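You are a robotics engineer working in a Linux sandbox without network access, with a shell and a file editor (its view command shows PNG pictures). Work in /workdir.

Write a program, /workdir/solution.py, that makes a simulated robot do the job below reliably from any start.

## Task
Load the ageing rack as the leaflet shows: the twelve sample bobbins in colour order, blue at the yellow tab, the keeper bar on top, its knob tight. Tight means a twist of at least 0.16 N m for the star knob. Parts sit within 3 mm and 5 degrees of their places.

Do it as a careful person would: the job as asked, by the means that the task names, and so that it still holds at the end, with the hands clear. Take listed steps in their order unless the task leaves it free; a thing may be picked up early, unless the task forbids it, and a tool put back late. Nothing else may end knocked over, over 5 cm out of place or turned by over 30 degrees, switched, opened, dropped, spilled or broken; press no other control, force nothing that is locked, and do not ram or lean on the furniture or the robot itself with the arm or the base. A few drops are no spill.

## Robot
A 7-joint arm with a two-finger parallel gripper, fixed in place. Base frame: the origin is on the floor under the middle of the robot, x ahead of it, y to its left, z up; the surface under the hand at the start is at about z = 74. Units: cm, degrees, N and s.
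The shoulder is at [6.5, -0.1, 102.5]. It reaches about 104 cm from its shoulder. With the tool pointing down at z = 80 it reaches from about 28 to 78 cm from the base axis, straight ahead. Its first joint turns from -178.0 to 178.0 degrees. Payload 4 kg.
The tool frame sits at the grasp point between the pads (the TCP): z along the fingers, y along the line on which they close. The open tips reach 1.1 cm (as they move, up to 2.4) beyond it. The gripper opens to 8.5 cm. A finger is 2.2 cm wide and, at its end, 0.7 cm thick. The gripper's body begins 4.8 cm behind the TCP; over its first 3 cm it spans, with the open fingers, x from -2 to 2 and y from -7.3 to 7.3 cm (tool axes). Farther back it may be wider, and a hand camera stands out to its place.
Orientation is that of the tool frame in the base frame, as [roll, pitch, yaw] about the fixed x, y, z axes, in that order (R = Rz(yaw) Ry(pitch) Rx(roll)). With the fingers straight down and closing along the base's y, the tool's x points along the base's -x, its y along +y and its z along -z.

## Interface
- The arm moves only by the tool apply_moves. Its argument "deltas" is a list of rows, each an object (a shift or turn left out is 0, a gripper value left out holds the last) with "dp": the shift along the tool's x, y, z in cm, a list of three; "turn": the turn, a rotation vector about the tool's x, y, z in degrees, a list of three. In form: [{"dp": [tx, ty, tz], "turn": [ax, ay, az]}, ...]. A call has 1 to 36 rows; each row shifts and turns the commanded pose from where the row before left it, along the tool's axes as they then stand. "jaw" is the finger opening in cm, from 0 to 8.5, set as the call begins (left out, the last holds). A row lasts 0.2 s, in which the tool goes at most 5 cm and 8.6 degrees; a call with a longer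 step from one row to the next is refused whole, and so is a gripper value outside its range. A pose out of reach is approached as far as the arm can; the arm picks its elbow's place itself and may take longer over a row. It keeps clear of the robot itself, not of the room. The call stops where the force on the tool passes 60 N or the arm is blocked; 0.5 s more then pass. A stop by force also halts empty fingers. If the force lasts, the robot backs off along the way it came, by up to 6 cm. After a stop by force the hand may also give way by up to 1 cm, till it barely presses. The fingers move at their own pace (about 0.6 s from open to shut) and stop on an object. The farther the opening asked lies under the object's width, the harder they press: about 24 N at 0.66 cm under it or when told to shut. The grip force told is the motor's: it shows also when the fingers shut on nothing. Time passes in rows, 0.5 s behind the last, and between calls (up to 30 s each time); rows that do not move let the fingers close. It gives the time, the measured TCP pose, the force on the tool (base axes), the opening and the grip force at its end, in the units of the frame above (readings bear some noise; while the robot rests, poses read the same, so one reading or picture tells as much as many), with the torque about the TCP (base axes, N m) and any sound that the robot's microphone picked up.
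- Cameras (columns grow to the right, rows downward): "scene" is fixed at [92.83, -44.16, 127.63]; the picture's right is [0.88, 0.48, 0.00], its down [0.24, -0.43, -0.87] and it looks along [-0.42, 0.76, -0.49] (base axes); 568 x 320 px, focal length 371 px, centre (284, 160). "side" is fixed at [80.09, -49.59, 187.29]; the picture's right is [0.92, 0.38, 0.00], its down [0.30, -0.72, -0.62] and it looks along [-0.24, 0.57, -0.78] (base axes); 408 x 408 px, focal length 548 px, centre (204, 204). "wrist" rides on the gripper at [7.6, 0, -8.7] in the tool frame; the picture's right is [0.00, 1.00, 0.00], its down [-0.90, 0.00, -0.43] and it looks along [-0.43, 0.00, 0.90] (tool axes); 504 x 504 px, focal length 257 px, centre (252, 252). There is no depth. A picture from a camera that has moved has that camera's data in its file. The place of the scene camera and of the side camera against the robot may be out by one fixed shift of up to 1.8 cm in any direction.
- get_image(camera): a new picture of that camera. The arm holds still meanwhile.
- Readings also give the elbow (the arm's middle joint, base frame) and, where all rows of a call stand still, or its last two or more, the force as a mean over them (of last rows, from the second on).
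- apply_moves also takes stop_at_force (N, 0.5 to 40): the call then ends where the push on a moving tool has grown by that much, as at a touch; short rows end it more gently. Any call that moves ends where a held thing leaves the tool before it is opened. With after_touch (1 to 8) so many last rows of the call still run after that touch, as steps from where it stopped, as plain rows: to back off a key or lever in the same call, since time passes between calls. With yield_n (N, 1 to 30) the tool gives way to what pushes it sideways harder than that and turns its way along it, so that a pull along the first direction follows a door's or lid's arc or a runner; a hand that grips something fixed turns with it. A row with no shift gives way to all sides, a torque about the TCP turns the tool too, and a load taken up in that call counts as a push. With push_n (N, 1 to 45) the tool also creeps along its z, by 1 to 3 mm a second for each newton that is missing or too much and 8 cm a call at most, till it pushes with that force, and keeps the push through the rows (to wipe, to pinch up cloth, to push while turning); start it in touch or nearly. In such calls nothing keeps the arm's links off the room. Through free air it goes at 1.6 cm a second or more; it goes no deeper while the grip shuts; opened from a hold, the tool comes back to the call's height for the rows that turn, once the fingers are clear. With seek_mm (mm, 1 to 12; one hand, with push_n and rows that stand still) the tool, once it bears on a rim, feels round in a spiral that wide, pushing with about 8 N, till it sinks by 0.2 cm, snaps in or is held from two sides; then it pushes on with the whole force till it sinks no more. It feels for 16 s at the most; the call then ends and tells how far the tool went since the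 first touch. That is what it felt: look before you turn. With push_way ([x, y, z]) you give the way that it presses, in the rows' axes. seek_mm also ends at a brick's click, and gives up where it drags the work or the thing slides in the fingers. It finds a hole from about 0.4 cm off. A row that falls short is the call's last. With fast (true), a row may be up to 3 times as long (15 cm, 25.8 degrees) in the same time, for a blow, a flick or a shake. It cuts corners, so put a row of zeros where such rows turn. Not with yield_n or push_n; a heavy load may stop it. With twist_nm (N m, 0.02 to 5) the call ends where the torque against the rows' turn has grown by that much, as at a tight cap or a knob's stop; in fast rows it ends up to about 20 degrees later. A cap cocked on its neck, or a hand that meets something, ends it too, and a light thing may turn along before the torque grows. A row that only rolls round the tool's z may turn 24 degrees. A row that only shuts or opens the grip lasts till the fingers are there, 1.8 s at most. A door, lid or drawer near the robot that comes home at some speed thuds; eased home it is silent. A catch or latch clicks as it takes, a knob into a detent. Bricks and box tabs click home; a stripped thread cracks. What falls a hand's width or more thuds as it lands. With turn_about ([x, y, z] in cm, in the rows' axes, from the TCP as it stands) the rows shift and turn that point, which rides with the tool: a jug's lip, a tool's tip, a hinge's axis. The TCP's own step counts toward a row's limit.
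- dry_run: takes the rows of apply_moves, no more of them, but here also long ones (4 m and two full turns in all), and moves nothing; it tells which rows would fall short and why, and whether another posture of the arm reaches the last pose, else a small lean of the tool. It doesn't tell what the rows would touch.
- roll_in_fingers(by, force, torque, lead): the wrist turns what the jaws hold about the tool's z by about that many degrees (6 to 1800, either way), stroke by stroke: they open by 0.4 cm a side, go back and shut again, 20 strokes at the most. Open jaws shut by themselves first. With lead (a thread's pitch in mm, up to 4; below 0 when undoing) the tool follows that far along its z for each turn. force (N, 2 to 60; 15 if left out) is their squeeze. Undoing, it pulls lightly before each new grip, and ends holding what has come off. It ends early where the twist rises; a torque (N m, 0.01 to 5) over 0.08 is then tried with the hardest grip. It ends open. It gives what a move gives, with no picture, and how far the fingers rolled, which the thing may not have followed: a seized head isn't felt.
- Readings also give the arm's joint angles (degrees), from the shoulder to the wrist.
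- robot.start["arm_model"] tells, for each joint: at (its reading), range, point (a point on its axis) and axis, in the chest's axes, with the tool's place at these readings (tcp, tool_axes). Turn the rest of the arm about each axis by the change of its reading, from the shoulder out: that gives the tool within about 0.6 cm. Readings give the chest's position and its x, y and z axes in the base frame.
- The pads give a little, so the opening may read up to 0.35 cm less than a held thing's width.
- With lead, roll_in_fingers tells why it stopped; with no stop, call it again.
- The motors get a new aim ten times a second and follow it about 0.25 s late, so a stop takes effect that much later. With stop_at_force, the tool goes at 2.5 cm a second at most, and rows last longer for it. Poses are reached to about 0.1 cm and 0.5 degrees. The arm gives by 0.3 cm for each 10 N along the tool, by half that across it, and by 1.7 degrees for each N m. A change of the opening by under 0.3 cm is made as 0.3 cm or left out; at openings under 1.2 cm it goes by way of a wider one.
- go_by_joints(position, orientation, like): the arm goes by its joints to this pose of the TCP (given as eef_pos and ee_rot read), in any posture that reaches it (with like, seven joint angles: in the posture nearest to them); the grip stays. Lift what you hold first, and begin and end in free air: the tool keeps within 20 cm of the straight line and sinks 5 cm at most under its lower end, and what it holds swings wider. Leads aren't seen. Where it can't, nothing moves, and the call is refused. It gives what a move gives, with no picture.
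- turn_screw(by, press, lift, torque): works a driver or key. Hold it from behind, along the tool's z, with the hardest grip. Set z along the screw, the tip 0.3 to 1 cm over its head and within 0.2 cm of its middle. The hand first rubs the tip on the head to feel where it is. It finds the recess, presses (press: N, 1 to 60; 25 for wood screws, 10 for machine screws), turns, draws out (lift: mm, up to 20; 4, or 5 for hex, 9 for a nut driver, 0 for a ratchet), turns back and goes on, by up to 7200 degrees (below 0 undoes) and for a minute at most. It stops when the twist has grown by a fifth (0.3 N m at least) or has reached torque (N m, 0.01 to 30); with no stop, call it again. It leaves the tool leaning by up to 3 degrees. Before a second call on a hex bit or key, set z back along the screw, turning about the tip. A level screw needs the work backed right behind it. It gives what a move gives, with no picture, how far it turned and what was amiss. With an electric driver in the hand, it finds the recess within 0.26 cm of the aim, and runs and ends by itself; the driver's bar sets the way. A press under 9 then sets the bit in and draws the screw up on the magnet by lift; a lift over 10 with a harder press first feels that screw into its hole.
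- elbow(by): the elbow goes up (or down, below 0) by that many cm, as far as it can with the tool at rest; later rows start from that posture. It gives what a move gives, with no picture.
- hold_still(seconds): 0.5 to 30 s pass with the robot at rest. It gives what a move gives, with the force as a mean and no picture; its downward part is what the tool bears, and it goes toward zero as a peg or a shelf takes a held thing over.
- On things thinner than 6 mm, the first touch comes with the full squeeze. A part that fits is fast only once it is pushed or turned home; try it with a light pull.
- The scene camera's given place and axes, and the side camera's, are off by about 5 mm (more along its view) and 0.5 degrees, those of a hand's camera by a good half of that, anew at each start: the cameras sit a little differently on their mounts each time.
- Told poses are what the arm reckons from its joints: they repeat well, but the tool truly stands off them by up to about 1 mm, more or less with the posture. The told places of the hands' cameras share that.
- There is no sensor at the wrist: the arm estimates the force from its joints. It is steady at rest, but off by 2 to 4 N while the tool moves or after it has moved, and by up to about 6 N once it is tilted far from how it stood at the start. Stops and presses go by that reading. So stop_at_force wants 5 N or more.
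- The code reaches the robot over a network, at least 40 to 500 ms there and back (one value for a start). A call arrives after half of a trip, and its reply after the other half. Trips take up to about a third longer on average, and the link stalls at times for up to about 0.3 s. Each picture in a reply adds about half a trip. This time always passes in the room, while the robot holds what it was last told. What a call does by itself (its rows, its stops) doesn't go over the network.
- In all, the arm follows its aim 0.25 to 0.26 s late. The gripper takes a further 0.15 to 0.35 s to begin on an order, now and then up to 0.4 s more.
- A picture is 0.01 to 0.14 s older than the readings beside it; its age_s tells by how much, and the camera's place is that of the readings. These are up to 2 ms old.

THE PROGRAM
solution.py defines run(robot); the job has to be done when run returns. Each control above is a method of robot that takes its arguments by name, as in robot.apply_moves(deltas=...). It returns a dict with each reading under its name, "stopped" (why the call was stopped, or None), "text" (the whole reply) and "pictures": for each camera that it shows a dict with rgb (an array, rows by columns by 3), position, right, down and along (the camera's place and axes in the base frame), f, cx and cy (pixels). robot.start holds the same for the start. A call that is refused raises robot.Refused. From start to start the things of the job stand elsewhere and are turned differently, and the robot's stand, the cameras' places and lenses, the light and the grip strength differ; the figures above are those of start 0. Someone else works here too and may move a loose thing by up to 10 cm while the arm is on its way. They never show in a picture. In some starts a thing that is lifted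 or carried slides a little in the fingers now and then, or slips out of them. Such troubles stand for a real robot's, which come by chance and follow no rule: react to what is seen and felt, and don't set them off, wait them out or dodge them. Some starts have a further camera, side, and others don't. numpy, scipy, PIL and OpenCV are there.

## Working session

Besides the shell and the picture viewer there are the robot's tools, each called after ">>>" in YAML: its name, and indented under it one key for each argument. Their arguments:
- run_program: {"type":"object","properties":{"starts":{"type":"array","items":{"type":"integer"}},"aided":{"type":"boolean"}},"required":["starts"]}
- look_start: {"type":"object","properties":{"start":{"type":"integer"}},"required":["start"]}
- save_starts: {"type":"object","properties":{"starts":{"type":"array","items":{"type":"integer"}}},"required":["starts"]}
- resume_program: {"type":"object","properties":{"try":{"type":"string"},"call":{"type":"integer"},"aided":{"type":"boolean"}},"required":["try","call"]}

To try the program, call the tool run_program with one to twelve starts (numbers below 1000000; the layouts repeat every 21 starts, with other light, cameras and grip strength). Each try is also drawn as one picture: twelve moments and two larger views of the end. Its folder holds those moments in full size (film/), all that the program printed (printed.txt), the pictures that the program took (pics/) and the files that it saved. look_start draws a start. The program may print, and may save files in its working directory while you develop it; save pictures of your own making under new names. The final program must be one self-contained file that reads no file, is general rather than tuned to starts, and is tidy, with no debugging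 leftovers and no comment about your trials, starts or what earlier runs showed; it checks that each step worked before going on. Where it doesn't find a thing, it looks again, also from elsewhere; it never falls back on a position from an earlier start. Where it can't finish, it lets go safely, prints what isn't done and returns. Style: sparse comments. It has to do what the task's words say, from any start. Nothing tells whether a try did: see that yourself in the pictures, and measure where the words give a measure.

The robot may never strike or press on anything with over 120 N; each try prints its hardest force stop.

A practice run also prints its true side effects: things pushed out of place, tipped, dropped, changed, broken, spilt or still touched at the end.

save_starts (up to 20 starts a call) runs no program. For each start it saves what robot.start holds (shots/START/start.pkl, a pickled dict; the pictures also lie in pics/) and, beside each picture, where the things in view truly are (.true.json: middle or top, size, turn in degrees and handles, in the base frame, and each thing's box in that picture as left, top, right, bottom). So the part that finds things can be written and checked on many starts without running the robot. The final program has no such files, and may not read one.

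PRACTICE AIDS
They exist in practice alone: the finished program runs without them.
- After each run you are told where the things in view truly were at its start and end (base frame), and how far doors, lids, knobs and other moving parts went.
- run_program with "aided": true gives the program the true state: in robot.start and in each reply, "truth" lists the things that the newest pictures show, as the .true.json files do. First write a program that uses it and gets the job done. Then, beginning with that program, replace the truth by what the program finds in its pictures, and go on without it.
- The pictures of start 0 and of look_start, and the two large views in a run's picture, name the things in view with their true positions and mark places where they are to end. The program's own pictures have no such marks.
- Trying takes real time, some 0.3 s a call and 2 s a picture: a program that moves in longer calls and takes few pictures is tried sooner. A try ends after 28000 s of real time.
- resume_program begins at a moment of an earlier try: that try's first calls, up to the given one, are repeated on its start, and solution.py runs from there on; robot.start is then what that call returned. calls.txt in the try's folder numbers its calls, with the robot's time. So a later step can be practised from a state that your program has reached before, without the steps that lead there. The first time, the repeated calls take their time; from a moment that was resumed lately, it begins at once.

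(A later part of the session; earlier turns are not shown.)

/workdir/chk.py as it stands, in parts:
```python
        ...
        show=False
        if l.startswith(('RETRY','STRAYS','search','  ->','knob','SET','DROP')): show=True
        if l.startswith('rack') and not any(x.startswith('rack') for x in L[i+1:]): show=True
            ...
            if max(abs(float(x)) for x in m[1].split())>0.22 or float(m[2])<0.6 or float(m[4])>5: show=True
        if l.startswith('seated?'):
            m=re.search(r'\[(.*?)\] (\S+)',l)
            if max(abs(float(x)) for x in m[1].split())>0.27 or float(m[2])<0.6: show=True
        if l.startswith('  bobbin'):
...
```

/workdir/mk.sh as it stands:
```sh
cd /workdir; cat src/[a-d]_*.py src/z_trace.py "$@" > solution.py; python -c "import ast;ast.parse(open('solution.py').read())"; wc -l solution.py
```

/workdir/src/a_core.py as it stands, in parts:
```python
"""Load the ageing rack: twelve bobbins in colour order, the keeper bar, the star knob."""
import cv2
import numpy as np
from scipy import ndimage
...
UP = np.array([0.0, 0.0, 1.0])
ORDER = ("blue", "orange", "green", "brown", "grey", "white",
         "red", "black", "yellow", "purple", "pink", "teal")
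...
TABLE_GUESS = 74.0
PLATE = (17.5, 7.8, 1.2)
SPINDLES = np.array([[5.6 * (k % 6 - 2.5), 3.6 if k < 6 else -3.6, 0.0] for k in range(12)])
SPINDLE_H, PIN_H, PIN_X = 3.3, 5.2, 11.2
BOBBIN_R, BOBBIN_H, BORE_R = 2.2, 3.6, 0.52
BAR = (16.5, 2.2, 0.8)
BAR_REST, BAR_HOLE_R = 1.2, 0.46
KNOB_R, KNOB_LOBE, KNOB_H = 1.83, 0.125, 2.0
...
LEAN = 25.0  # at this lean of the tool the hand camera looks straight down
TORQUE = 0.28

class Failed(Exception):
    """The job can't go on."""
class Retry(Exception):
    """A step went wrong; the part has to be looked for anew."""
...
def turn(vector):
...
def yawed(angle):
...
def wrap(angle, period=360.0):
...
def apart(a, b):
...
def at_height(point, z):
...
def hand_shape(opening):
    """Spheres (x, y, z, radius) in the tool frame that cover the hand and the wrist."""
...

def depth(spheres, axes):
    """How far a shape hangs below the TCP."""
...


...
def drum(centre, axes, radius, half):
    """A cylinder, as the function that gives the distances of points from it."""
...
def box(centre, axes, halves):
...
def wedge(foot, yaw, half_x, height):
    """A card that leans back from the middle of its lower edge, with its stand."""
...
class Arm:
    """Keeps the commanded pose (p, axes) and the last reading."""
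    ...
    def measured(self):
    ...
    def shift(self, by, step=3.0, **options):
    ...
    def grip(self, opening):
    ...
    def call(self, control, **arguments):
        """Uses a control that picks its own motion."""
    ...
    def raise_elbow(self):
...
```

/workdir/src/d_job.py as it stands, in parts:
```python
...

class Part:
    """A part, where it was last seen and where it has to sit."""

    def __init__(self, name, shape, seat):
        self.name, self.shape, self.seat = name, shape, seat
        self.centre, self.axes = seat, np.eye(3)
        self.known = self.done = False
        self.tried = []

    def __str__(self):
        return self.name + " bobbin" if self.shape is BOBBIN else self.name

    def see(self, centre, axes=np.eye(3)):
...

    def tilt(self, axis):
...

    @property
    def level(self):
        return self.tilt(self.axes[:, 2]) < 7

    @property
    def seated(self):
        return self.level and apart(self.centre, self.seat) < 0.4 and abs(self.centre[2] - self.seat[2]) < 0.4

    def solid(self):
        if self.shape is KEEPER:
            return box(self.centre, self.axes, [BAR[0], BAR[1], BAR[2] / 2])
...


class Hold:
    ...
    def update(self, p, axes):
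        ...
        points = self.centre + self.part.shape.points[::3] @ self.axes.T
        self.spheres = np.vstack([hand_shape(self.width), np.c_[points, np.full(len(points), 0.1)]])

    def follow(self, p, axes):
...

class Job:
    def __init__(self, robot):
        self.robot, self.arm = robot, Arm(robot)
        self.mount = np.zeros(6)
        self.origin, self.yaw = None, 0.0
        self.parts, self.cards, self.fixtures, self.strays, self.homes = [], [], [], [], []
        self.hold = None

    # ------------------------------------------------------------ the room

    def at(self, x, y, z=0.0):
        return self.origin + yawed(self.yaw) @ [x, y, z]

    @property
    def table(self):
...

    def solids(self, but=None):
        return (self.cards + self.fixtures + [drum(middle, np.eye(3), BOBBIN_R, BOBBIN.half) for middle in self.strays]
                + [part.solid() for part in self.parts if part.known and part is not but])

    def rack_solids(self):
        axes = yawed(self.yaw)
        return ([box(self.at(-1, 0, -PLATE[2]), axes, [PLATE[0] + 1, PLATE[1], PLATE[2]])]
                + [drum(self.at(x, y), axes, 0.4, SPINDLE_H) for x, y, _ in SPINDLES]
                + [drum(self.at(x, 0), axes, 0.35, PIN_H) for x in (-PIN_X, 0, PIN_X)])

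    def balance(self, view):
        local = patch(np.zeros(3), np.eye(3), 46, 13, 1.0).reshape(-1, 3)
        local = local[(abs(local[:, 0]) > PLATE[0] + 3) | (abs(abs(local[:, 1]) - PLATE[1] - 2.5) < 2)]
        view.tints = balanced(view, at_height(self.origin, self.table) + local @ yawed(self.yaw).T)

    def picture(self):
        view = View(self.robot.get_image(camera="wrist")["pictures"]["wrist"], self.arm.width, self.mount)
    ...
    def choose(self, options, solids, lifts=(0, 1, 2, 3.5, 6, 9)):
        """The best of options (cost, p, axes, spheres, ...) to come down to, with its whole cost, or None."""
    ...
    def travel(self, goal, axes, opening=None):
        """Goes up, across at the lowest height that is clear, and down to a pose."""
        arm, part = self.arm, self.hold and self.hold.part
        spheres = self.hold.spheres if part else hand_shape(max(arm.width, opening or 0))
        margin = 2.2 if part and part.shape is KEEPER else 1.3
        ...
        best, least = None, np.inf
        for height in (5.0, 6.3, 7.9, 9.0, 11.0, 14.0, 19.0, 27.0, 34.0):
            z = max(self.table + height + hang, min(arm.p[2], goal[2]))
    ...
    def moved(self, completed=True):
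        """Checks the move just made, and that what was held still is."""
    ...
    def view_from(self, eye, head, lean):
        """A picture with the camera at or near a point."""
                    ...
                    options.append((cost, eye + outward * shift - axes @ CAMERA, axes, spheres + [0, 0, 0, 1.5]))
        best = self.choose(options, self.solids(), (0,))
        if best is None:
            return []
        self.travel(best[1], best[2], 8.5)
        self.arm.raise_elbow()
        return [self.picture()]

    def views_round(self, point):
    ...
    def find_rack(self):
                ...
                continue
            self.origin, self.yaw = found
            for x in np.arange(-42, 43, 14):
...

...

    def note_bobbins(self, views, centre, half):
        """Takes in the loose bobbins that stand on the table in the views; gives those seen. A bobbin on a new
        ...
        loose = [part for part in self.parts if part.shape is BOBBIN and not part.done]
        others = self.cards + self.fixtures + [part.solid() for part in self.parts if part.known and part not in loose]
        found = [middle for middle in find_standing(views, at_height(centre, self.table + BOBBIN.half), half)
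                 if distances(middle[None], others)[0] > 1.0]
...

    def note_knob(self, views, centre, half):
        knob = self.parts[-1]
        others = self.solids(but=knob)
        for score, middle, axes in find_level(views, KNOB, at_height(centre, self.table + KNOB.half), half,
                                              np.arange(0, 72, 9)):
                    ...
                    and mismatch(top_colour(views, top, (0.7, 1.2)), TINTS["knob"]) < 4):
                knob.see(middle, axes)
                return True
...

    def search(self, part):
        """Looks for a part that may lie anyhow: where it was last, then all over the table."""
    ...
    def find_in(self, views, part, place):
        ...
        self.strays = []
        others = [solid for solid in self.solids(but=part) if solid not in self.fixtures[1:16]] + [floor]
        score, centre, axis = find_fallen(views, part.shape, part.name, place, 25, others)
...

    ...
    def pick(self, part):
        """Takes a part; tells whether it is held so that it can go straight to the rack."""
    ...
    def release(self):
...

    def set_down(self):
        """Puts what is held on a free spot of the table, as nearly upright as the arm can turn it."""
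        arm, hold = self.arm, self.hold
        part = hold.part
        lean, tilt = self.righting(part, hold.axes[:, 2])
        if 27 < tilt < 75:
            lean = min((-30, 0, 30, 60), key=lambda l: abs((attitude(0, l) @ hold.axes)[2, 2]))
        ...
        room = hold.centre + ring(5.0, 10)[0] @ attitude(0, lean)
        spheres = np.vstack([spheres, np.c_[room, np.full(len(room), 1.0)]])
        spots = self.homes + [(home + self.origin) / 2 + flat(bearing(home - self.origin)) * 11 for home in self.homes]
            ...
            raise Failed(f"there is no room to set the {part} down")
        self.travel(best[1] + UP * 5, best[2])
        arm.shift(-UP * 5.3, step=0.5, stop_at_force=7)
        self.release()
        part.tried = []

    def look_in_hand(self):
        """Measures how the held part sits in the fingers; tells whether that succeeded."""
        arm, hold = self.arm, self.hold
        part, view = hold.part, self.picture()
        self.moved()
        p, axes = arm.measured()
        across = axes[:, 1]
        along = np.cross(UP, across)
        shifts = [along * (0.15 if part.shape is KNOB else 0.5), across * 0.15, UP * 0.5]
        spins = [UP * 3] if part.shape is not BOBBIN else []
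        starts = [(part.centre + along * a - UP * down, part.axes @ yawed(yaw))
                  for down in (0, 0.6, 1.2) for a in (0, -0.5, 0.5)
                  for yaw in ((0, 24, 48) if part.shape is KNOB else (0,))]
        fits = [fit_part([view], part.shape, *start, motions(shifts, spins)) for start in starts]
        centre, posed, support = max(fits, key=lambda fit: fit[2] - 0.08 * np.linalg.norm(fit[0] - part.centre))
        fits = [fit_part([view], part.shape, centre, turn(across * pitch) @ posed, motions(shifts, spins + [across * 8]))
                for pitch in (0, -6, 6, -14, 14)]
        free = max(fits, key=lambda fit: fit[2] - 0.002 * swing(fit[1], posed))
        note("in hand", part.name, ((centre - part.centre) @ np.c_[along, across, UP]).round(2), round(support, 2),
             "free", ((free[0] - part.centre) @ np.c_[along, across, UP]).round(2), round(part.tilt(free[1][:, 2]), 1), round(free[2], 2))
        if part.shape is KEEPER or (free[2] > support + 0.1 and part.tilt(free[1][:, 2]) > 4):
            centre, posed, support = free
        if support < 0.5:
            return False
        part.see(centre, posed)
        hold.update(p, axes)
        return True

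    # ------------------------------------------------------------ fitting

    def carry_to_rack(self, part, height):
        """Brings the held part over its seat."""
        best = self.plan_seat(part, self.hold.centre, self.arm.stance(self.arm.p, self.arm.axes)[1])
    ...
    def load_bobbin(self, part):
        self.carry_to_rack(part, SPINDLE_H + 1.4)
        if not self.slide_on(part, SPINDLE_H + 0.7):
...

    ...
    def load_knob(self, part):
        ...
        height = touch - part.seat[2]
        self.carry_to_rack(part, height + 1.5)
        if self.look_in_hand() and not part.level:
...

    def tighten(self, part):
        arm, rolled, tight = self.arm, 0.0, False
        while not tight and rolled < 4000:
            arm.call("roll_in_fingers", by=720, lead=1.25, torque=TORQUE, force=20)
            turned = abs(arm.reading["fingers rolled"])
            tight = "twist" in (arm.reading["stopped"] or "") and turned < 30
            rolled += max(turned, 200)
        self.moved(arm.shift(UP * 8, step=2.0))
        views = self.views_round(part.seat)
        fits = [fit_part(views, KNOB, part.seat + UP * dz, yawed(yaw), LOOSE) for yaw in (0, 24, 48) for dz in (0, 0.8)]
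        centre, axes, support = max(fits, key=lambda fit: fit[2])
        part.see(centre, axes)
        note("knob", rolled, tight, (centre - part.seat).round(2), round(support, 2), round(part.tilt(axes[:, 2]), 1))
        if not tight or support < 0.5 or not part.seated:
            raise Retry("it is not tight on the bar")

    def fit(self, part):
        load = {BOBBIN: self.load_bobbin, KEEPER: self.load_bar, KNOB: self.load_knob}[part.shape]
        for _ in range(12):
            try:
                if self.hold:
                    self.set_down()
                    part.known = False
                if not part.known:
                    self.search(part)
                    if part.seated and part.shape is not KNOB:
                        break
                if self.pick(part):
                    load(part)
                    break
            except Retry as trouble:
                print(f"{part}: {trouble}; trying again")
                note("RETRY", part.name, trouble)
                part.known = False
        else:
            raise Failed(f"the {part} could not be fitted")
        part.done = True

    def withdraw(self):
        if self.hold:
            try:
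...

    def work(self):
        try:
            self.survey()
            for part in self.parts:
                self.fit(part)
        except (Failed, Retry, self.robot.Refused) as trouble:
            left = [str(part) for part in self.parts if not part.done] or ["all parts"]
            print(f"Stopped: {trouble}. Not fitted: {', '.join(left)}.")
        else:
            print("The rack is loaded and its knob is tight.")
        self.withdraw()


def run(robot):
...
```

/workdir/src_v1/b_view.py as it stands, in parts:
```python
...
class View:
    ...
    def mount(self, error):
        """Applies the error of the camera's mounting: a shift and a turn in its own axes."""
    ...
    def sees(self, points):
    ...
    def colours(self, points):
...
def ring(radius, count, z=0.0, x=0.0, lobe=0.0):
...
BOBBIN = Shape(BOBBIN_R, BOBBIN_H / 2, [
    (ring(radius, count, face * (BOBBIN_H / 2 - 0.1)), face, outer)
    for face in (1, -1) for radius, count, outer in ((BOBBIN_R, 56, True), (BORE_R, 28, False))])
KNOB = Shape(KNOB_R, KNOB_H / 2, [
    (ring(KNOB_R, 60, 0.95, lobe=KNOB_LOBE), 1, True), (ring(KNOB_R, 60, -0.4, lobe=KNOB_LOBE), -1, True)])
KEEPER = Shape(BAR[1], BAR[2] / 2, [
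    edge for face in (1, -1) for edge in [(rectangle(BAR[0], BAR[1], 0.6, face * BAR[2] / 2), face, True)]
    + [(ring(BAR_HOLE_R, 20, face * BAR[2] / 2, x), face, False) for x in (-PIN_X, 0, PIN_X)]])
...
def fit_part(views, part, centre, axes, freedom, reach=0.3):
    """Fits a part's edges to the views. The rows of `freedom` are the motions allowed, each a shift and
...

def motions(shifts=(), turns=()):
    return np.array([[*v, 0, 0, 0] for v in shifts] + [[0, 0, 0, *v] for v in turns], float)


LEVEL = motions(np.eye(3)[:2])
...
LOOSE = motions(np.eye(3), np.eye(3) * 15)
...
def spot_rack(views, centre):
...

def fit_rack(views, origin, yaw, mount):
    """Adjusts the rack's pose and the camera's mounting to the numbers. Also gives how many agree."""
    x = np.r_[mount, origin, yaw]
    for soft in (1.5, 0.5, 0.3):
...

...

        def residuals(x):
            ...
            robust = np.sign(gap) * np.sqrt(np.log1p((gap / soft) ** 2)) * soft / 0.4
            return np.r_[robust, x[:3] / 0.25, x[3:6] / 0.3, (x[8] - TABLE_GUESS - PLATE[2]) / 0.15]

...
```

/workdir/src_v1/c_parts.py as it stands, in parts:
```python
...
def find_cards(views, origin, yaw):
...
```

```bash
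cd /workdir && python - <<'EOF'
def edit(path):
    global s,cur
    if cur: open(cur,'w').write(s)
    cur=path
    if path: s=open(path).read()
cur=None
def rep(a,b):
    global s
    assert s.count(a)==1, (s.count(a),a)
    s=s.replace(a,b)
def block(a,b,new):
    global s
    i=s.index(a); j=s.index(b,i)
    s=s[:i]+new+s[j:]

edit('src/a_core.py')
rep("BOBBIN_R, BOBBIN_H, BORE_R = 2.2, 3.6, 0.52","BOBBIN_R, BOBBIN_H, BORE_R, GROOVES = 2.2, 3.6, 0.52, (0.92, 1.85)")
rep("TORQUE = 0.28","SAG = 2.0  # room kept under a carried part in case it slides in the fingers\nTORQUE = 0.28")

edit('src/b_view.py')
rep('''def motions(''','''def grooves(view, centre, axes):
    """How plainly the grooves in a bobbin's top show at a pose, 1 at best."""
    contrast = []
    for radius in GROOVES:
        rings = [centre + ring(radius + side, 60, BOBBIN.half * np.sign(axes[2, 2]))[0] @ axes.T
                 for side in (-0.09, 0, 0.09)]
        inner, line, outer = (np.log(view.colours(points)[:, 0] + 3) for points in rings)
        contrast.append(np.clip(5 * (inner + outer - 2 * line), -1, 1) * view.sees(rings[1]))
    return float(np.mean(contrast))


def motions(''')
rep('''def fit_rack(views, origin, yaw, mount):
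    """Adjusts the rack's pose and the camera's mounting to the numbers. Also gives how many agree."""
''','''def fit_rack(views, origin, yaw, mount, calibrate):
    """Adjusts the rack's pose, and if asked the camera's mounting, to the numbers. Also gives how many agree."""
''')
rep('''            return np.r_[robust, x[:3] / 0.25, x[3:6] / 0.3, (x[8] - TABLE_GUESS - PLATE[2]) / 0.15]''',
'''            drift = x[:6] / 0.27 if calibrate else (x[:6] - mount) / 0.002
            return np.r_[robust, drift, (x[8] - TABLE_GUESS - PLATE[2]) / 0.15]''')

edit('src/d_job.py')
block('class Part:','    def __str__','''class Part:
    """A part, where it was last seen and where it has to sit."""

    def __init__(self, name, shape, place):
        self.name, self.shape, self.place = name, shape, place
        self.seat = self.centre = None
        self.axes = np.eye(3)
        self.known = self.done = False
        self.tried, self.failures = [], 0

''')
block('    @property\n    def seated','    def solid','''    @property
    def seated(self):
        play = 0.4 if self.shape is KNOB else 0.6
        return self.level and apart(self.centre, self.seat) < 0.5 and abs(self.centre[2] - self.seat[2]) < play

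    @property
    def on_stud(self):
        return self.shape is KNOB and apart(self.centre, self.seat) < 0.7 and self.axes[2, 2] > 0.9

''')
rep('''        self.spheres = np.vstack([hand_shape(self.width), np.c_[points, np.full(len(points), 0.1)]])
''','''        self.spheres = np.vstack([hand_shape(self.width), dots(points)])
        self.carried = np.vstack([self.spheres, dots(points - SAG * UP @ axes)])
''')
block('class Job:','    # ------------------------------------------------------------ the room','''class Job:
    def __init__(self, robot):
        self.robot, self.arm = robot, Arm(robot)
        self.mount = np.zeros(6)
        self.origin, self.yaw = None, 0.0
        self.parts = [Part(name, BOBBIN, spindle + UP * BOBBIN.half) for name, spindle in zip(ORDER, SPINDLES)]
        self.bar = Part("keeper bar", KEEPER, UP * (BOBBIN_H + KEEPER.half))
        self.knob = Part("knob", KNOB, UP * (BOBBIN_H + BAR[2] + KNOB.half))
        self.parts += [self.bar, self.knob]
        self.fixtures, self.pins, self.strays, self.homes = [], [], [], []
        self.plate = self.hold = None
        self.disturbed = False

''')
block('    def solids(','    def balance','''    def solids(self, but=None):
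        return (self.fixtures + self.plate + self.pins
                + [drum(middle, np.eye(3), BOBBIN_R, BOBBIN.half) for middle in self.strays]
                + [part.solid() for part in self.parts if part.known and part is not but])

    def place_rack(self, origin, yaw):
        self.origin, self.yaw, axes = origin, yaw, yawed(yaw)
        self.plate = [box(self.at(-1, 0, -PLATE[2]), axes, [PLATE[0] + 1, PLATE[1], PLATE[2]])]
        self.pins = ([drum(self.at(x, y), axes, 0.4, SPINDLE_H) for x, y, _ in SPINDLES]
                     + [drum(self.at(x, 0), axes, 0.35, PIN_H) for x in (-PIN_X, 0, PIN_X)])
        for part in self.parts:
            part.seat = self.at(*part.place)
            if part.done:
                part.see(part.seat, axes)

''')
rep('''        self.fixtures, self.pins, self.strays, self.homes = [], [], [], []
        self.plate = self.hold = None
        self.disturbed = False
''','''        self.fixtures, self.plate, self.pins, self.strays, self.homes = [], [], [], [], []
        self.hold, self.disturbed = None, False
''')
rep("spheres = self.hold.spheres if part else","spheres = self.hold.carried if part else")
rep("for height in (5.0, 6.3, 7.9, 9.0, 11.0, 14.0, 19.0, 27.0, 34.0):","for height in (3.0, 5.0, 6.3, 7.9, 9.0, 11.0, 14.0, 19.0, 27.0, 34.0)[0 if part else 1:]:")
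rep('''        best = self.choose(options, self.solids(), (0,))
        if best is None:
            return []
        self.travel(best[1], best[2], 8.5)
        self.arm.raise_elbow()
''','''        best = self.choose(options, self.solids(), (0,))
        if best is None:
            return []
        with contextlib.suppress(Retry):
            self.travel(best[1], best[2], 8.5)
        self.arm.raise_elbow()
''')
block('            self.origin, self.yaw = found','    def note_bobbins','''            self.place_rack(*found)
            for x in np.arange(-42, 43, 14):
                views += self.view_from(self.at(x, -8, 39), self.yaw + 90, 30)
            if self.calibrate(views) >= 8:
                return views
        raise Failed("the rack was not found")

    def calibrate(self, views):
        origin, yaw, self.mount, count = fit_rack(views, self.origin, self.yaw, self.mount, True)
        self.place_rack(origin, yaw)
        for view in views:
            view.mount(self.mount)
            self.balance(view)
        note("rack", self.origin.round(2), round(self.yaw, 2), self.mount.round(2), count)
        return count

    def survey(self):
        wide = self.find_rack()
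        self.fixtures = [wedge(*card) for card in find_cards(wide, self.origin, self.yaw)]
        close = []
        for x, y, z, head, lean in ((9, 0, 23, 160, LEAN), (0, 5, 24, 90, 0), (2, -1, 30, 0, LEAN),
                                    (-12, -1, 20, 0, LEAN), (-2, -1, 20, 0, LEAN), (8, -1, 20, 0, LEAN)):
            close += self.view_from(self.at(x, y, z), self.yaw + head, lean)
        if self.calibrate(wide + close) < 20:
            raise Failed("the rack could not be measured")
        for part in self.parts:
            part.centre = part.seat
        self.note_bobbins(wide, self.origin, 54)
        self.homes = [part.centre for part in self.parts if part.known]
        rest = at_height(self.origin, self.table + BAR_REST + KEEPER.half)
        for score, centre, axes in find_level(wide, KEEPER, rest, 40, np.arange(0, 180, 1.5), 0.25)[:1]:
            if score > 0.55:
                self.bar.see(centre, axes)
                self.fixtures += [box(centre + axes @ [x, 0, -1.6], axes, halves) for x, halves in
                                  ((-7.5, [0.9, 3.3, 2.0]), (0, [7.5, 0.9, BAR_REST]), (7.5, [0.9, 3.3, 2.0]))]
        self.note_knob(wide, self.origin, 50)
        note("found", [(p.name, p.known and ((p.centre - self.origin) @ yawed(self.yaw)).round(1).tolist()) for p in self.parts])

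    def inspect_rack(self):
        """Checks whether the rack still stands where it did; gives the views taken."""
        views = [view for x, y in ((-15, -9), (-5, -4), (5, -9), (15, -4))
                 for view in self.view_from(self.at(x, y, 25), self.yaw + 90, LEAN)]
        for start in filter(None, (spot_rack(views, self.origin), (self.origin, self.yaw))):
            origin, yaw, _, count = fit_rack(views, *start, self.mount, False)
            note("INSPECT", (origin - self.origin).round(2), round(wrap(yaw - self.yaw), 2), count)
            if count >= 7:
                if apart(origin, self.origin) + 0.25 * abs(wrap(yaw - self.yaw)) > 0.22:
                    self.place_rack(at_height(origin, self.origin[2]), yaw)
                break
        self.disturbed = False
        return views

    def inspect_bobbins(self):
        """Checks that all the bobbins sit on their spindles."""
        views = self.inspect_rack()
        for part in self.parts[:len(ORDER)]:
            centre, _, support = fit_part(views, BOBBIN, part.seat, np.eye(3), LEVEL)
            note("  seated", part.name, (centre - part.seat).round(2), round(support, 2))
            part.done = part.known = support > 0.4 and apart(centre, part.seat) < 0.5
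        return all(part.done for part in self.parts[:len(ORDER)])

''')
rep('''        others = self.cards + self.fixtures + [part.solid() for part in self.parts if part.known and part not in loose]
''','''        others = self.fixtures + self.plate + [part.solid() for part in self.parts if part.known and part not in loose]
''')
rep('''        knob = self.parts[-1]
        others = self.solids(but=knob)
''','''        others = self.solids(but=self.knob)
''')
rep("                knob.see(middle, axes)","                self.knob.see(middle, axes)")
rep("if solid not in self.fixtures[1:16]]","if solid not in self.pins]")
rep("spheres = np.vstack([spheres, np.c_[room, np.full(len(room), 1.0)]])","spheres = np.vstack([spheres, dots(room, 1.0)])")
block('    def set_down','        lean, tilt =','''    def set_down(self):
        """Puts what is held on a free spot of the table, as nearly upright as the arm can turn it."""
        arm, hold = self.arm, self.hold
        part = hold.part
        note("SET DOWN", part.name)
''')
rep('''        self.travel(best[1] + UP * 5, best[2])
        arm.shift(-UP * 5.3, step=0.5, stop_at_force=7)
        self.release()
        part.tried = []
''','''        self.travel(best[1] + UP * 5, best[2])
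        arm.shift(-UP * 5.3, step=0.5, stop_at_force=7)
        self.release()
        part.tried, part.known = [], False
''')
block('    def look_in_hand','    # ------------------------------------------------------------ fitting','''    def look_in_hand(self):
        """Measures how the held part sits in the fingers; tells whether that succeeded."""
        part, view = self.hold.part, self.picture()
        self.moved()
        p, axes = self.arm.measured()
        across = axes[:, 1]
        along = np.cross(UP, across)
        shifts = [along * (0.5 if part.shape is KEEPER else 0.2), across * 0.15, UP * 0.5]
        spins = [] if part.shape is BOBBIN else [UP * 3]

        def merit(fit):
            centre, posed, support = fit
            plain = grooves(view, centre, posed) if part.shape is BOBBIN else 0.0
            return support + 0.7 * plain - np.abs((centre - part.centre) @ np.c_[along, UP]) @ [0.3, 0.05]

        starts = [(part.centre + along * a - UP * down, part.axes @ yawed(yaw))
                  for down in np.arange(0, part.shape.half + 0.8, 0.4) for a in (0, -0.35, 0.35)
                  for yaw in ((0, 24, 48) if part.shape is KNOB else (0,))]
        best = max((fit_part([view], part.shape, *start, motions(shifts, spins)) for start in starts), key=merit)
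        free = max((fit_part([view], part.shape, best[0], turn(across * pitch) @ best[1],
                             motions(shifts, spins + [across * 8])) for pitch in (0, -6, 6, -14, 14)), key=merit)
        note("in hand", part.name, ((best[0] - part.centre) @ np.c_[along, across, UP]).round(2), round(best[2], 2),
             "free", ((free[0] - part.centre) @ np.c_[along, across, UP]).round(2), round(part.tilt(free[1][:, 2]), 1), round(free[2], 2), round(merit(best), 2), round(merit(free), 2))
        if part.shape is KEEPER or (merit(free) > merit(best) + 0.15 and part.tilt(free[1][:, 2]) > 4):
            best = free
        if best[2] < 0.4:
            return False
        part.see(*best[:2])
        self.hold.update(p, axes)
        return True

''')
rep("self.carry_to_rack(part, SPINDLE_H + 1.4)","self.carry_to_rack(part, SPINDLE_H + SAG + 0.9)")
rep("self.carry_to_rack(part, height + 1.5)","self.carry_to_rack(part, height + SAG)")
block('    def tighten','    def withdraw','''    def tighten(self, part):
        arm, rolled, tight = self.arm, 0.0, False
        while not tight and rolled < 3400 and arm.width > KNOB_R:
            arm.call("roll_in_fingers", by=720, lead=1.25, torque=TORQUE, force=20)
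            turned = abs(arm.reading["fingers rolled"])
            tight = "twist" in (arm.reading["stopped"] or "") and turned < 30
            rolled += max(turned, 200)
        self.moved(arm.shift(UP * 8, step=2.0))
        views = self.views_round(part.seat)
        fits = [fit_part(views, KNOB, part.seat + UP * dz, yawed(yaw), LOOSE) for yaw in (0, 24, 48) for dz in (0, 0.8)]
        centre, axes, support = max(fits, key=lambda fit: fit[2])
        part.see(centre, axes)
        note("knob", rolled, tight, (centre - part.seat).round(2), round(support, 2), round(part.tilt(axes[:, 2]), 1))
        if not tight or support < 0.5 or not part.seated:
            raise Retry("it is not tight on the bar")

    def unscrew(self):
        """Takes the gripped knob off its stud."""
        arm, hold, self.hold = self.arm, self.hold, None
        for _ in range(5):
            arm.call("roll_in_fingers", by=-900, lead=-1.25, force=40)
            if arm.reading["grip_force"] > 5 and arm.width > KNOB_R:
                self.hold = hold
                return self.moved()
        raise Retry("it would not come off its stud")

    def fit(self, part):
        """One attempt at a part."""
        if self.hold:
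            self.set_down()
        if self.disturbed:
            self.inspect_rack()
        if part is self.bar and not part.failures and not self.inspect_bobbins():
            raise Retry("a bobbin is missing")
        if not part.known:
            self.search(part)
        if part is self.knob or not part.seated:
            direct = self.pick(part)
            if part.on_stud:
                self.unscrew()
            elif not direct:
                raise Retry("it has to be set down first")
            self.disturbed = True
            {BOBBIN: self.load_bobbin, KEEPER: self.load_bar, KNOB: self.load_knob}[part.shape](part)
            self.disturbed = False
        part.done = True

''')
block('    def work(self):','        except (Failed, Retry, self.robot.Refused)','''    def work(self):
        try:
            self.survey()
            while part := next((part for part in self.parts if not part.done), None):
                try:
                    self.fit(part)
                except Retry as trouble:
                    print(f"{part}: {trouble}")
                    note("RETRY", part.name, trouble)
                    part.known, part.failures = False, part.failures + 1
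                    if part.failures > 12:
                        raise Failed(f"the {part} could not be fitted")
''')
rep('''[str(part) for part in self.parts if not part.done] or ["all parts"]''','''[str(part) for part in self.parts if not part.done]''')
edit('src/a_core.py')
rep('import cv2\n','import contextlib\n\nimport cv2\n')
rep('''def depth(spheres, axes):''','''def dots(points, radius=0.1):
    return np.c_[points, np.full(len(points), radius)]


def depth(spheres, axes):''')
edit(None)
EOF
sh mk.sh; sed -i "s/'SET','DROP')/'SET','DROP','INSPECT')/" chk.py; python - <<'EOF'
s=open('/workdir/chk.py').read()
s=s.replace("if l.startswith('seated?'):","if l.startswith(('seated?','  seated')):").replace(">0.27 or",">0.3 or")
open('/workdir/chk.py','w').write(s)
EOF
```

```text
1501 solution.py
```

>>> run_program:
  starts: [28,29,30,31,32,33]

```text
start 28: the program ran to its end; ended at 757 s after 327 calls; force stops 0; side effects: none; picture: runs/013_start28/film.png
truly, at the start (base frame, cm): blue sample bobbin middle [66.2, 14.5, 75.8], turned 168.0 degrees; orange sample bobbin middle [39.2, 62.4, 75.8], turned -152.0 degrees; green sample bobbin middle [79.1, 8.5, 75.8], turned 118.0 degrees; brown sample bobbin middle [25.7, 61.6, 75.8], turned 113.0 degrees; grey sample bobbin middle [65.0, -2.6, 75.8], turned 165.0 degrees; white sample bobbin middle [26.3, 46.7, 75.8], turned -39.0 degrees; red sample bobbin middle [32.5, 67.0, 75.8], turned 175.0 degrees; black sample bobbin middle [69.8, 6.5, 75.8], turned 149.0 degrees; yellow sample bobbin middle [77.0, 17.6, 75.8], turned -86.0 degrees; purple sample bobbin middle [35.6, 54.0, 75.8], turned 36.0 degrees; pink sample bobbin middle [59.5, 9.7, 75.8], turned -16.0 degrees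; teal sample bobbin middle [9.5, 50.1, 75.8], turned 159.0 degrees; keeper bar middle [36.2, 24.7, 75.6], turned -46.0 degrees; star knob middle [55.8, 2.0, 75.0], turned -167.0 degrees; ageing rack middle [48.1, 33.9, 77.2], turned -45.0 degrees
truly, at the end (base frame, cm): blue sample bobbin middle [41.5, 45.7, 77.0], turned 2.0 degrees; orange sample bobbin middle [45.4, 41.8, 77.0], turned 179.0 degrees; green sample bobbin middle [49.4, 37.8, 77.0], turned 98.0 degrees; brown sample bobbin middle [53.3, 33.8, 77.0], turned 62.0 degrees; grey sample bobbin middle [57.3, 29.9, 77.0], turned 166.0 degrees; white sample bobbin middle [61.2, 25.9, 77.0], turned -68.0 degrees; red sample bobbin middle [36.4, 40.6, 77.0], turned 105.0 degrees; black sample bobbin middle [40.3, 36.7, 77.0], turned 97.0 degrees; yellow sample bobbin middle [44.3, 32.7, 77.0], turned -107.0 degrees; purple sample bobbin middle [48.2, 28.7, 77.0], turned -43.0 degrees; pink sample bobbin middle [52.2, 24.8, 77.0], turned -5.0 degrees; teal sample bobbin middle [56.1, 20.8, 77.0], turned 39.0 degrees; keeper bar middle [48.8, 33.2, 79.2], turned -45.0 degrees; star knob middle [48.8, 33.2, 80.6], turned -69.0 degrees; ageing rack middle [48.1, 34.0, 77.2], turned -45.0 degrees; leaflet middle [64.0, 62.7, 87.3], turned -44.0 degrees
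blue bobbin: it slipped out of the fingers
blue bobbin: it has to be set down first
keeper bar: it slipped out of the fingers
The rack is loaded and its knob is tight.

start 29: the program ran to its end; ended at 570 s after 248 calls; force stops 0; side effects: none; picture: runs/013_start29/film.png
truly, at the start (base frame, cm): blue sample bobbin middle [68.7, 12.8, 75.8], turned -119.0 degrees; orange sample bobbin middle [37.7, 50.5, 75.8], turned 12.0 degrees; green sample bobbin middle [81.7, 7.8, 75.8], turned -115.0 degrees; brown sample bobbin middle [22.1, 49.6, 75.8], turned -171.0 degrees; grey sample bobbin middle [63.0, -7.9, 75.8], turned 178.0 degrees; white sample bobbin middle [16.1, 31.0, 75.8], turned -137.0 degrees; red sample bobbin middle [12.4, 52.9, 75.8], turned 121.0 degrees; black sample bobbin middle [73.6, 4.2, 75.8], turned -150.0 degrees; yellow sample bobbin middle [75.9, 17.1, 75.8], turned -168.0 degrees; purple sample bobbin middle [21.4, 38.2, 75.8], turned -162.0 degrees; pink sample bobbin middle [66.5, 1.6, 75.8], turned -141.0 degrees; teal sample bobbin middle [11.0, 39.2, 75.8], turned 59.0 degrees; keeper bar middle [36.1, 17.8, 75.6], turned -47.0 degrees; star knob middle [51.4, 1.3, 75.0], turned 156.0 degrees; green cord plug middle [1.1, 72.4, 74.4], turned -45.0 degrees
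truly, at the end (base frame, cm): blue sample bobbin middle [41.4, 38.7, 77.0], turned -139.0 degrees; orange sample bobbin middle [45.4, 34.7, 77.0], turned -18.0 degrees; green sample bobbin middle [49.3, 30.8, 77.0], turned -135.0 degrees; brown sample bobbin middle [53.3, 26.8, 77.0], turned 154.0 degrees; grey sample bobbin middle [57.3, 22.8, 77.0], turned -176.0 degrees; white sample bobbin middle [61.2, 18.9, 77.0], turned -146.0 degrees; red sample bobbin middle [36.3, 33.6, 77.0], turned 62.0 degrees; black sample bobbin middle [40.3, 29.6, 77.0], turned 153.0 degrees; yellow sample bobbin middle [44.3, 25.7, 77.0], turned 161.0 degrees; purple sample bobbin middle [48.3, 21.7, 77.0], turned 114.0 degrees; pink sample bobbin middle [52.2, 17.7, 77.0], turned -131.0 degrees; teal sample bobbin middle [56.2, 13.8, 77.0], turned -32.0 degrees; keeper bar middle [48.8, 26.2, 79.2], turned -45.0 degrees; star knob middle [48.8, 26.2, 80.6], turned -97.0 degrees; ageing rack middle [48.1, 26.9, 77.2], turned -45.0 degrees; leaflet middle [60.8, 50.6, 87.3], turned -41.0 degrees
The rack is loaded and its knob is tight.

start 30: the program ran to its end; ended at 664 s after 246 calls; force stops 0; side effects: none; picture: runs/013_start30/film.png
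truly, at the start (base frame, cm): blue sample bobbin middle [75.7, 4.2, 75.8], turned 32.0 degrees; orange sample bobbin middle [47.0, 46.1, 75.8], turned 120.0 degrees; green sample bobbin middle [87.1, 3.2, 75.8], turned 155.0 degrees; brown sample bobbin middle [24.9, 36.2, 75.8], turned -171.0 degrees; grey sample bobbin middle [76.9, -11.5, 75.8], turned 57.0 degrees; white sample bobbin middle [28.9, 27.1, 75.8], turned -128.0 degrees; red sample bobbin middle [34.0, 46.4, 75.8], turned -7.0 degrees; black sample bobbin middle [79.6, -1.5, 75.8], turned -137.0 degrees; yellow sample bobbin middle [80.9, 12.3, 75.8], turned -97.0 degrees; purple sample bobbin middle [40.5, 42.2, 75.8], turned -137.0 degrees; pink sample bobbin middle [70.0, -0.6, 75.8], turned -30.0 degrees; teal sample bobbin middle [33.2, 55.9, 75.8], turned -41.0 degrees; keeper bar middle [46.3, 13.8, 75.6], turned -45.0 degrees; star knob middle [61.1, -5.7, 75.0], turned -148.0 degrees; ageing rack middle [58.7, 23.3, 77.2], turned -45.0 degrees; leaflet middle [67.9, 49.2, 87.3], turned -42.0 degrees
truly, at the end (base frame, cm): blue sample bobbin middle [51.9, 35.0, 77.0], turned 51.0 degrees; orange sample bobbin middle [55.9, 31.1, 77.0], turned 100.0 degrees; green sample bobbin middle [59.8, 27.1, 77.0], turned 117.0 degrees; brown sample bobbin middle [63.8, 23.2, 77.0], turned 179.0 degrees; grey sample bobbin middle [67.7, 19.2, 77.0], turned 49.0 degrees; white sample bobbin middle [71.7, 15.2, 77.0], turned -107.0 degrees; red sample bobbin middle [46.9, 30.0, 77.0], turned -48.0 degrees; black sample bobbin middle [50.8, 26.0, 77.0], turned 172.0 degrees; yellow sample bobbin middle [54.8, 22.1, 77.0], turned -107.0 degrees; purple sample bobbin middle [58.7, 18.1, 77.0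], turned 143.0 degrees; pink sample bobbin middle [62.6, 14.1, 77.0], turned -30.0 degrees; teal sample bobbin middle [66.7, 10.2, 77.0], turned -151.0 degrees; keeper bar middle [59.3, 22.6, 79.2], turned -45.0 degrees; star knob middle [59.3, 22.6, 80.6], turned -30.0 degrees; ageing rack middle [58.6, 23.3, 77.2], turned -45.0 degrees; leaflet middle [67.9, 49.2, 87.3], turned -42.0 degrees
The rack is loaded and its knob is tight.

start 31: the program ran to its end; ended at 615 s after 250 calls; force stops 0; side effects: none; picture: runs/013_start31/film.png
truly, at the start (base frame, cm): blue sample bobbin middle [61.6, 10.6, 75.8], turned -105.0 degrees; orange sample bobbin middle [33.1, 55.3, 75.8], turned 148.0 degrees; green sample bobbin middle [86.6, 12.6, 75.8], turned 77.0 degrees; brown sample bobbin middle [19.3, 51.8, 75.8], turned 120.0 degrees; grey sample bobbin middle [63.6, -0.6, 75.8], turned 96.0 degrees; white sample bobbin middle [14.8, 42.6, 75.8], turned 95.0 degrees; red sample bobbin middle [26.4, 71.8, 75.8], turned 141.0 degrees; black sample bobbin middle [74.4, 18.5, 75.8], turned -127.0 degrees; yellow sample bobbin middle [62.5, 30.2, 75.8], turned -130.0 degrees; purple sample bobbin middle [24.4, 44.0, 75.8], turned 160.0 degrees; pink sample bobbin middle [52.0, 0.6, 75.8], turned 48.0 degrees; teal sample bobbin middle [8.2, 54.5, 75.8], turned -173.0 degrees; keeper bar middle [32.2, 20.9, 75.6], turned -45.0 degrees; star knob middle [46.0, 4.9, 75.0], turned 21.0 degrees; ageing rack middle [44.5, 30.4, 77.2], turned -45.0 degrees
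truly, at the end (base frame, cm): blue sample bobbin middle [37.9, 42.1, 77.0], turned -115.0 degrees; orange sample bobbin middle [41.9, 38.2, 77.0], turned 108.0 degrees; green sample bobbin middle [45.8, 34.3, 77.0], turned -21.0 degrees; brown sample bobbin middle [49.8, 30.3, 77.0], turned 80.0 degrees; grey sample bobbin middle [53.7, 26.3, 77.0], turned 95.0 degrees; white sample bobbin middle [57.7, 22.4, 77.0], turned 55.0 degrees; red sample bobbin middle [32.8, 37.1, 77.0], turned 61.0 degrees; black sample bobbin middle [36.8, 33.1, 77.0], turned 3.0 degrees; yellow sample bobbin middle [40.7, 29.2, 77.0], turned 130.0 degrees; purple sample bobbin middle [44.7, 25.2, 77.0], turned 71.0 degrees; pink sample bobbin middle [48.6, 21.2, 77.0], turned 78.0 degrees; teal sample bobbin middle [52.6, 17.2, 77.0], turned 68.0 degrees; keeper bar middle [45.3, 29.8, 79.2], turned -45.0 degrees; star knob middle [45.3, 29.7, 80.6], turned 102.0 degrees; ageing rack middle [44.5, 30.4, 77.2], turned -45.0 degrees; leaflet middle [54.4, 61.9, 87.3], turned -53.0 degrees
The rack is loaded and its knob is tight.

start 32: the program ran to its end; ended at 653 s after 259 calls; force stops 0; side effects: none; picture: runs/013_start32/film.png
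truly, at the start (base frame, cm): blue sample bobbin middle [71.0, 7.7, 75.8], turned 75.0 degrees; orange sample bobbin middle [43.5, 55.2, 75.8], turned -143.0 degrees; green sample bobbin middle [79.2, 11.7, 75.8], turned -149.0 degrees; brown sample bobbin middle [25.6, 51.2, 75.8], turned -159.0 degrees; grey sample bobbin middle [70.3, -5.0, 75.8], turned -87.0 degrees; white sample bobbin middle [20.6, 32.9, 75.8], turned -119.0 degrees; red sample bobbin middle [24.7, 61.9, 75.8], turned 87.0 degrees; black sample bobbin middle [89.2, 8.4, 75.8], turned -5.0 degrees; yellow sample bobbin middle [76.6, 20.0, 75.8], turned -87.0 degrees; purple sample bobbin middle [30.6, 42.3, 75.8], turned -165.0 degrees; pink sample bobbin middle [66.0, 1.8, 75.8], turned -163.0 degrees; teal sample bobbin middle [17.3, 47.5, 75.8], turned 146.0 degrees; keeper bar middle [40.1, 20.9, 75.6], turned -45.0 degrees; star knob middle [55.4, 4.5, 75.0], turned -144.0 degrees; ageing rack middle [51.6, 30.4, 77.2], turned -45.0 degrees; leaflet middle [64.7, 59.9, 87.3], turned -44.0 degrees
truly, at the end (base frame, cm): blue sample bobbin middle [45.0, 42.2, 77.0], turned 94.0 degrees; orange sample bobbin middle [49.0, 38.2, 77.0], turned 177.0 degrees; green sample bobbin middle [52.9, 34.3, 77.0], turned -128.0 degrees; brown sample bobbin middle [56.9, 30.3, 77.0], turned 171.0 degrees; grey sample bobbin middle [60.9, 26.3, 77.0], turned -87.0 degrees; white sample bobbin middle [64.8, 22.3, 77.0], turned -119.0 degrees; red sample bobbin middle [39.9, 37.0, 77.0], turned 17.0 degrees; black sample bobbin middle [43.8, 33.1, 77.0], turned 135.0 degrees; yellow sample bobbin middle [47.8, 29.2, 77.0], turned -107.0 degrees; purple sample bobbin middle [51.8, 25.2, 77.0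], turned 125.0 degrees; pink sample bobbin middle [55.8, 21.2, 77.0], turned -153.0 degrees; teal sample bobbin middle [59.7, 17.3, 77.0], turned 47.0 degrees; keeper bar middle [52.4, 29.7, 79.2], turned -45.0 degrees; star knob middle [52.4, 29.7, 80.6], turned -46.0 degrees; ageing rack middle [51.6, 30.4, 77.2], turned -45.0 degrees; leaflet middle [64.7, 59.9, 87.3], turned -44.0 degrees
green bobbin: it is no longer there
The rack is loaded and its knob is tight.

start 33: the program ran to its end; ended at 625 s after 247 calls; force stops 0; side effects: none; picture: runs/013_start33/film.png
truly, at the start (base frame, cm): blue sample bobbin middle [71.6, 10.5, 75.8], turned -29.0 degrees; orange sample bobbin middle [42.3, 46.6, 75.8], turned -153.0 degrees; green sample bobbin middle [87.1, 7.6, 75.8], turned 34.0 degrees; brown sample bobbin middle [21.2, 52.6, 75.8], turned -40.0 degrees; grey sample bobbin middle [73.8, -6.4, 75.8], turned -113.0 degrees; white sample bobbin middle [23.8, 35.6, 75.8], turned -97.0 degrees; red sample bobbin middle [32.2, 64.3, 75.8], turned 153.0 degrees; black sample bobbin middle [79.7, 3.4, 75.8], turned 45.0 degrees; yellow sample bobbin middle [78.8, 13.6, 75.8], turned -134.0 degrees; purple sample bobbin middle [33.8, 43.0, 75.8], turned -3.0 degrees; pink sample bobbin middle [69.9, 1.1, 75.8], turned -148.0 degrees; teal sample bobbin middle [18.8, 43.4, 75.8], turned -61.0 degrees; keeper bar middle [43.1, 16.9, 75.6], turned -41.0 degrees; star knob middle [56.2, 0.6, 75.0], turned -146.0 degrees; ageing rack middle [55.1, 26.9, 77.2], turned -45.0 degrees
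truly, at the end (base frame, cm): blue sample bobbin middle [48.5, 38.7, 77.0], turned -49.0 degrees; orange sample bobbin middle [52.5, 34.7, 77.0], turned -162.0 degrees; green sample bobbin middle [56.5, 30.7, 77.0], turned -5.0 degrees; brown sample bobbin middle [60.4, 26.8, 77.0], turned -80.0 degrees; grey sample bobbin middle [64.4, 22.8, 77.0], turned -123.0 degrees; white sample bobbin middle [68.3, 18.8, 77.0], turned -107.0 degrees; red sample bobbin middle [43.5, 33.6, 77.0], turned 72.0 degrees; black sample bobbin middle [47.4, 29.6, 77.0], turned -15.0 degrees; yellow sample bobbin middle [51.4, 25.6, 77.0], turned -154.0 degrees; purple sample bobbin middle [55.3, 21.7, 77.0], turned -93.0 degrees; pink sample bobbin middle [59.3, 17.7, 77.0], turned -148.0 degrees; teal sample bobbin middle [63.2, 13.8, 77.0], turned -160.0 degrees; keeper bar middle [55.9, 26.2, 79.2], turned -45.0 degrees; star knob middle [55.9, 26.2, 80.6], turned -38.0 degrees; ageing rack middle [55.2, 26.9, 77.2], turned -45.0 degrees; leaflet middle [64.2, 52.2, 87.3], turned -47.0 degrees
The rack is loaded and its knob is tight.
```

```bash
cd /workdir; python chk.py runs/013_start*
```

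```text
== runs/013_start28
30 rack [48.8  33.33 75.08] -45.07 [0.05 0.1  0.22 0.18 0.   0.08] 99
64   . 71.0 [41.41 45.84 84.26] hl [-45.  25.  -0.] e ... } stopped in row 15: the held thing left the tool; the commanded pose is now the measured one
65 RETRY blue it slipped out of the fingers
74 INSPECT [ 0.02 -0.   -0.01] -0.04 31
89 search blue 1.64 [45.2 37.  77.4] [-0.12 -0.99  0.  ]
90   -> [45.23 37.   77.35] 89.8
102 search blue 1.67 [45.3 37.  77.2] [-0.12 -0.99 -0.03]
103   -> [45.26 36.96 77.18] 88.3
104 grasp blue ((4.84, 0.18), ([-96., -15.,   2.])) ((1.06), (5.4, False)) 
110 RETRY blue it has to be set down first
111 SET DOWN blue
386 INSPECT [0.06 0.03 0.  ] -0.07 18
408   . 454.0 [35.98 24.98 87.3 ] hl [-46.  25.  -0.]  ... } stopped in row 4: the held thing left the tool; the commanded pose is now the measured one
409 RETRY keeper bar it slipped out of the fingers
418 INSPECT [ 0.08 -0.01  0.03] -0.16 19
430 search keeper bar 0.95 [36.2 24.8 75.4] [[-0.7, -0.71, -0.0], [0.71, -0.7, -0.01], [0.0, -0.01, 1.0]]
464 knob on stud 0.54
479 knob 2324.0 True [-0.02 -0.04  0.01] 0.86 3.3
== runs/013_start29
32 rack [48.84 26.15 75.19] -45.06 [-0.13 -0.02  0.87 -0.11  0.22  0.17] 106
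203 in hand black [-0.01  0.04 -0.03] 0.5 free [0.02 0.03 0.01] 1.0 0.6 0.66 0.86
294 INSPECT [0.09 0.04 0.02] -0.23 18
340 knob on stud 0.54
355 knob 2324.0 True [-0.05 -0.01 -0.03] 0.84 1.9
== runs/013_start30
30 rack [59.4  22.74 75.24] -45.06 [ 0.11  0.02  0.02 -0.15  0.21  0.12] 67
295 INSPECT [0.01 0.06 0.01] 0.11 11
341 knob on stud 0.56
356 knob 2322.0 True [-0.17 -0.05  0.01] 0.82 2.6
== runs/013_start31
32 rack [45.28 29.7  75.11] -45.07 [0.07 0.07 0.01 0.03 0.03 0.32] 69
292 INSPECT [ 0.05 -0.    0.01] -0.01 11
338 knob on stud 0.79
353 knob 2322.0 True [-0.03 -0.03  0.01] 0.82 2.9
== runs/013_start32
30 rack [52.31 29.76 75.08] -45.04 [ 0.14 -0.02  0.25 -0.03 -0.2  -0.15] 95
94 RETRY green it is no longer there
314 INSPECT [0.09 0.02 0.04] -0.1 17
360 knob on stud 0.63
375 knob 2322.0 True [ 0.01 -0.04 -0.02] 0.83 2.9
== runs/013_start33
31 rack [55.81 26.26 75.14] -44.99 [-0.01 -0.27 -0.19  0.24 -0.04  0.1 ] 96
293 INSPECT [0.06 0.05 0.03] -0.08 15
339 knob on stud 0.56
354 knob 2322.0 True [-0.01 -0.03 -0.01] 0.78 2.9
```

```bash
cd /workdir && cat > src/x_stress.py <<'EOF'


class StressArm(Arm):
    drop = False

    def follow(self, poses, step=4.0, **options):
        rows = self.rows(poses, step)
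        if self.drop and len(poses) > 2:
            self.drop = False
            k = int(self.rng.uniform(0.3, 1.0) * len(rows))
            if k and not self.run(rows[:k]):
                return False
            note("DROP at", self.p.round(1), k, len(rows))
            self.run((rows[k:] + [{"dp": [0.0] * 3, "turn": [0.0] * 3}] * 3)[:3], jaw=min(self.width + 1.0, 8.5))
            self.grip(1.5)
            return False
        return self.run(rows, **options)


class StressJob(Job):
    def __init__(self, robot):
        super().__init__(robot)
        self.arm = StressArm(robot)
        self.arm.rng = np.random.default_rng(int(abs(np.asarray(robot.start["pictures"]["wrist"]["rgb"], float).sum())))
        self.dropped = []

    def carry_to_rack(self, part, height):
        if self.dropped.count(part) < (1 if part.shape is BOBBIN else 3):
            self.dropped.append(part)
            self.arm.drop = True
        super().carry_to_rack(part, height)

    def fit(self, part):
        try:
            if part.failures > 8:
                raise Failed("too many")
            super().fit(part)
        except Failed as e:
            print("GAVE UP", part, e)
            note("RETRY GAVE UP", part.name, e)
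            part.done = True

    def inspect_bobbins(self):
        self.inspect_rack()
        return True


def run(robot):
    StressJob(robot).work()
EOF
sh mk.sh src/x_stress.py
```

```text
1550 solution.py
```

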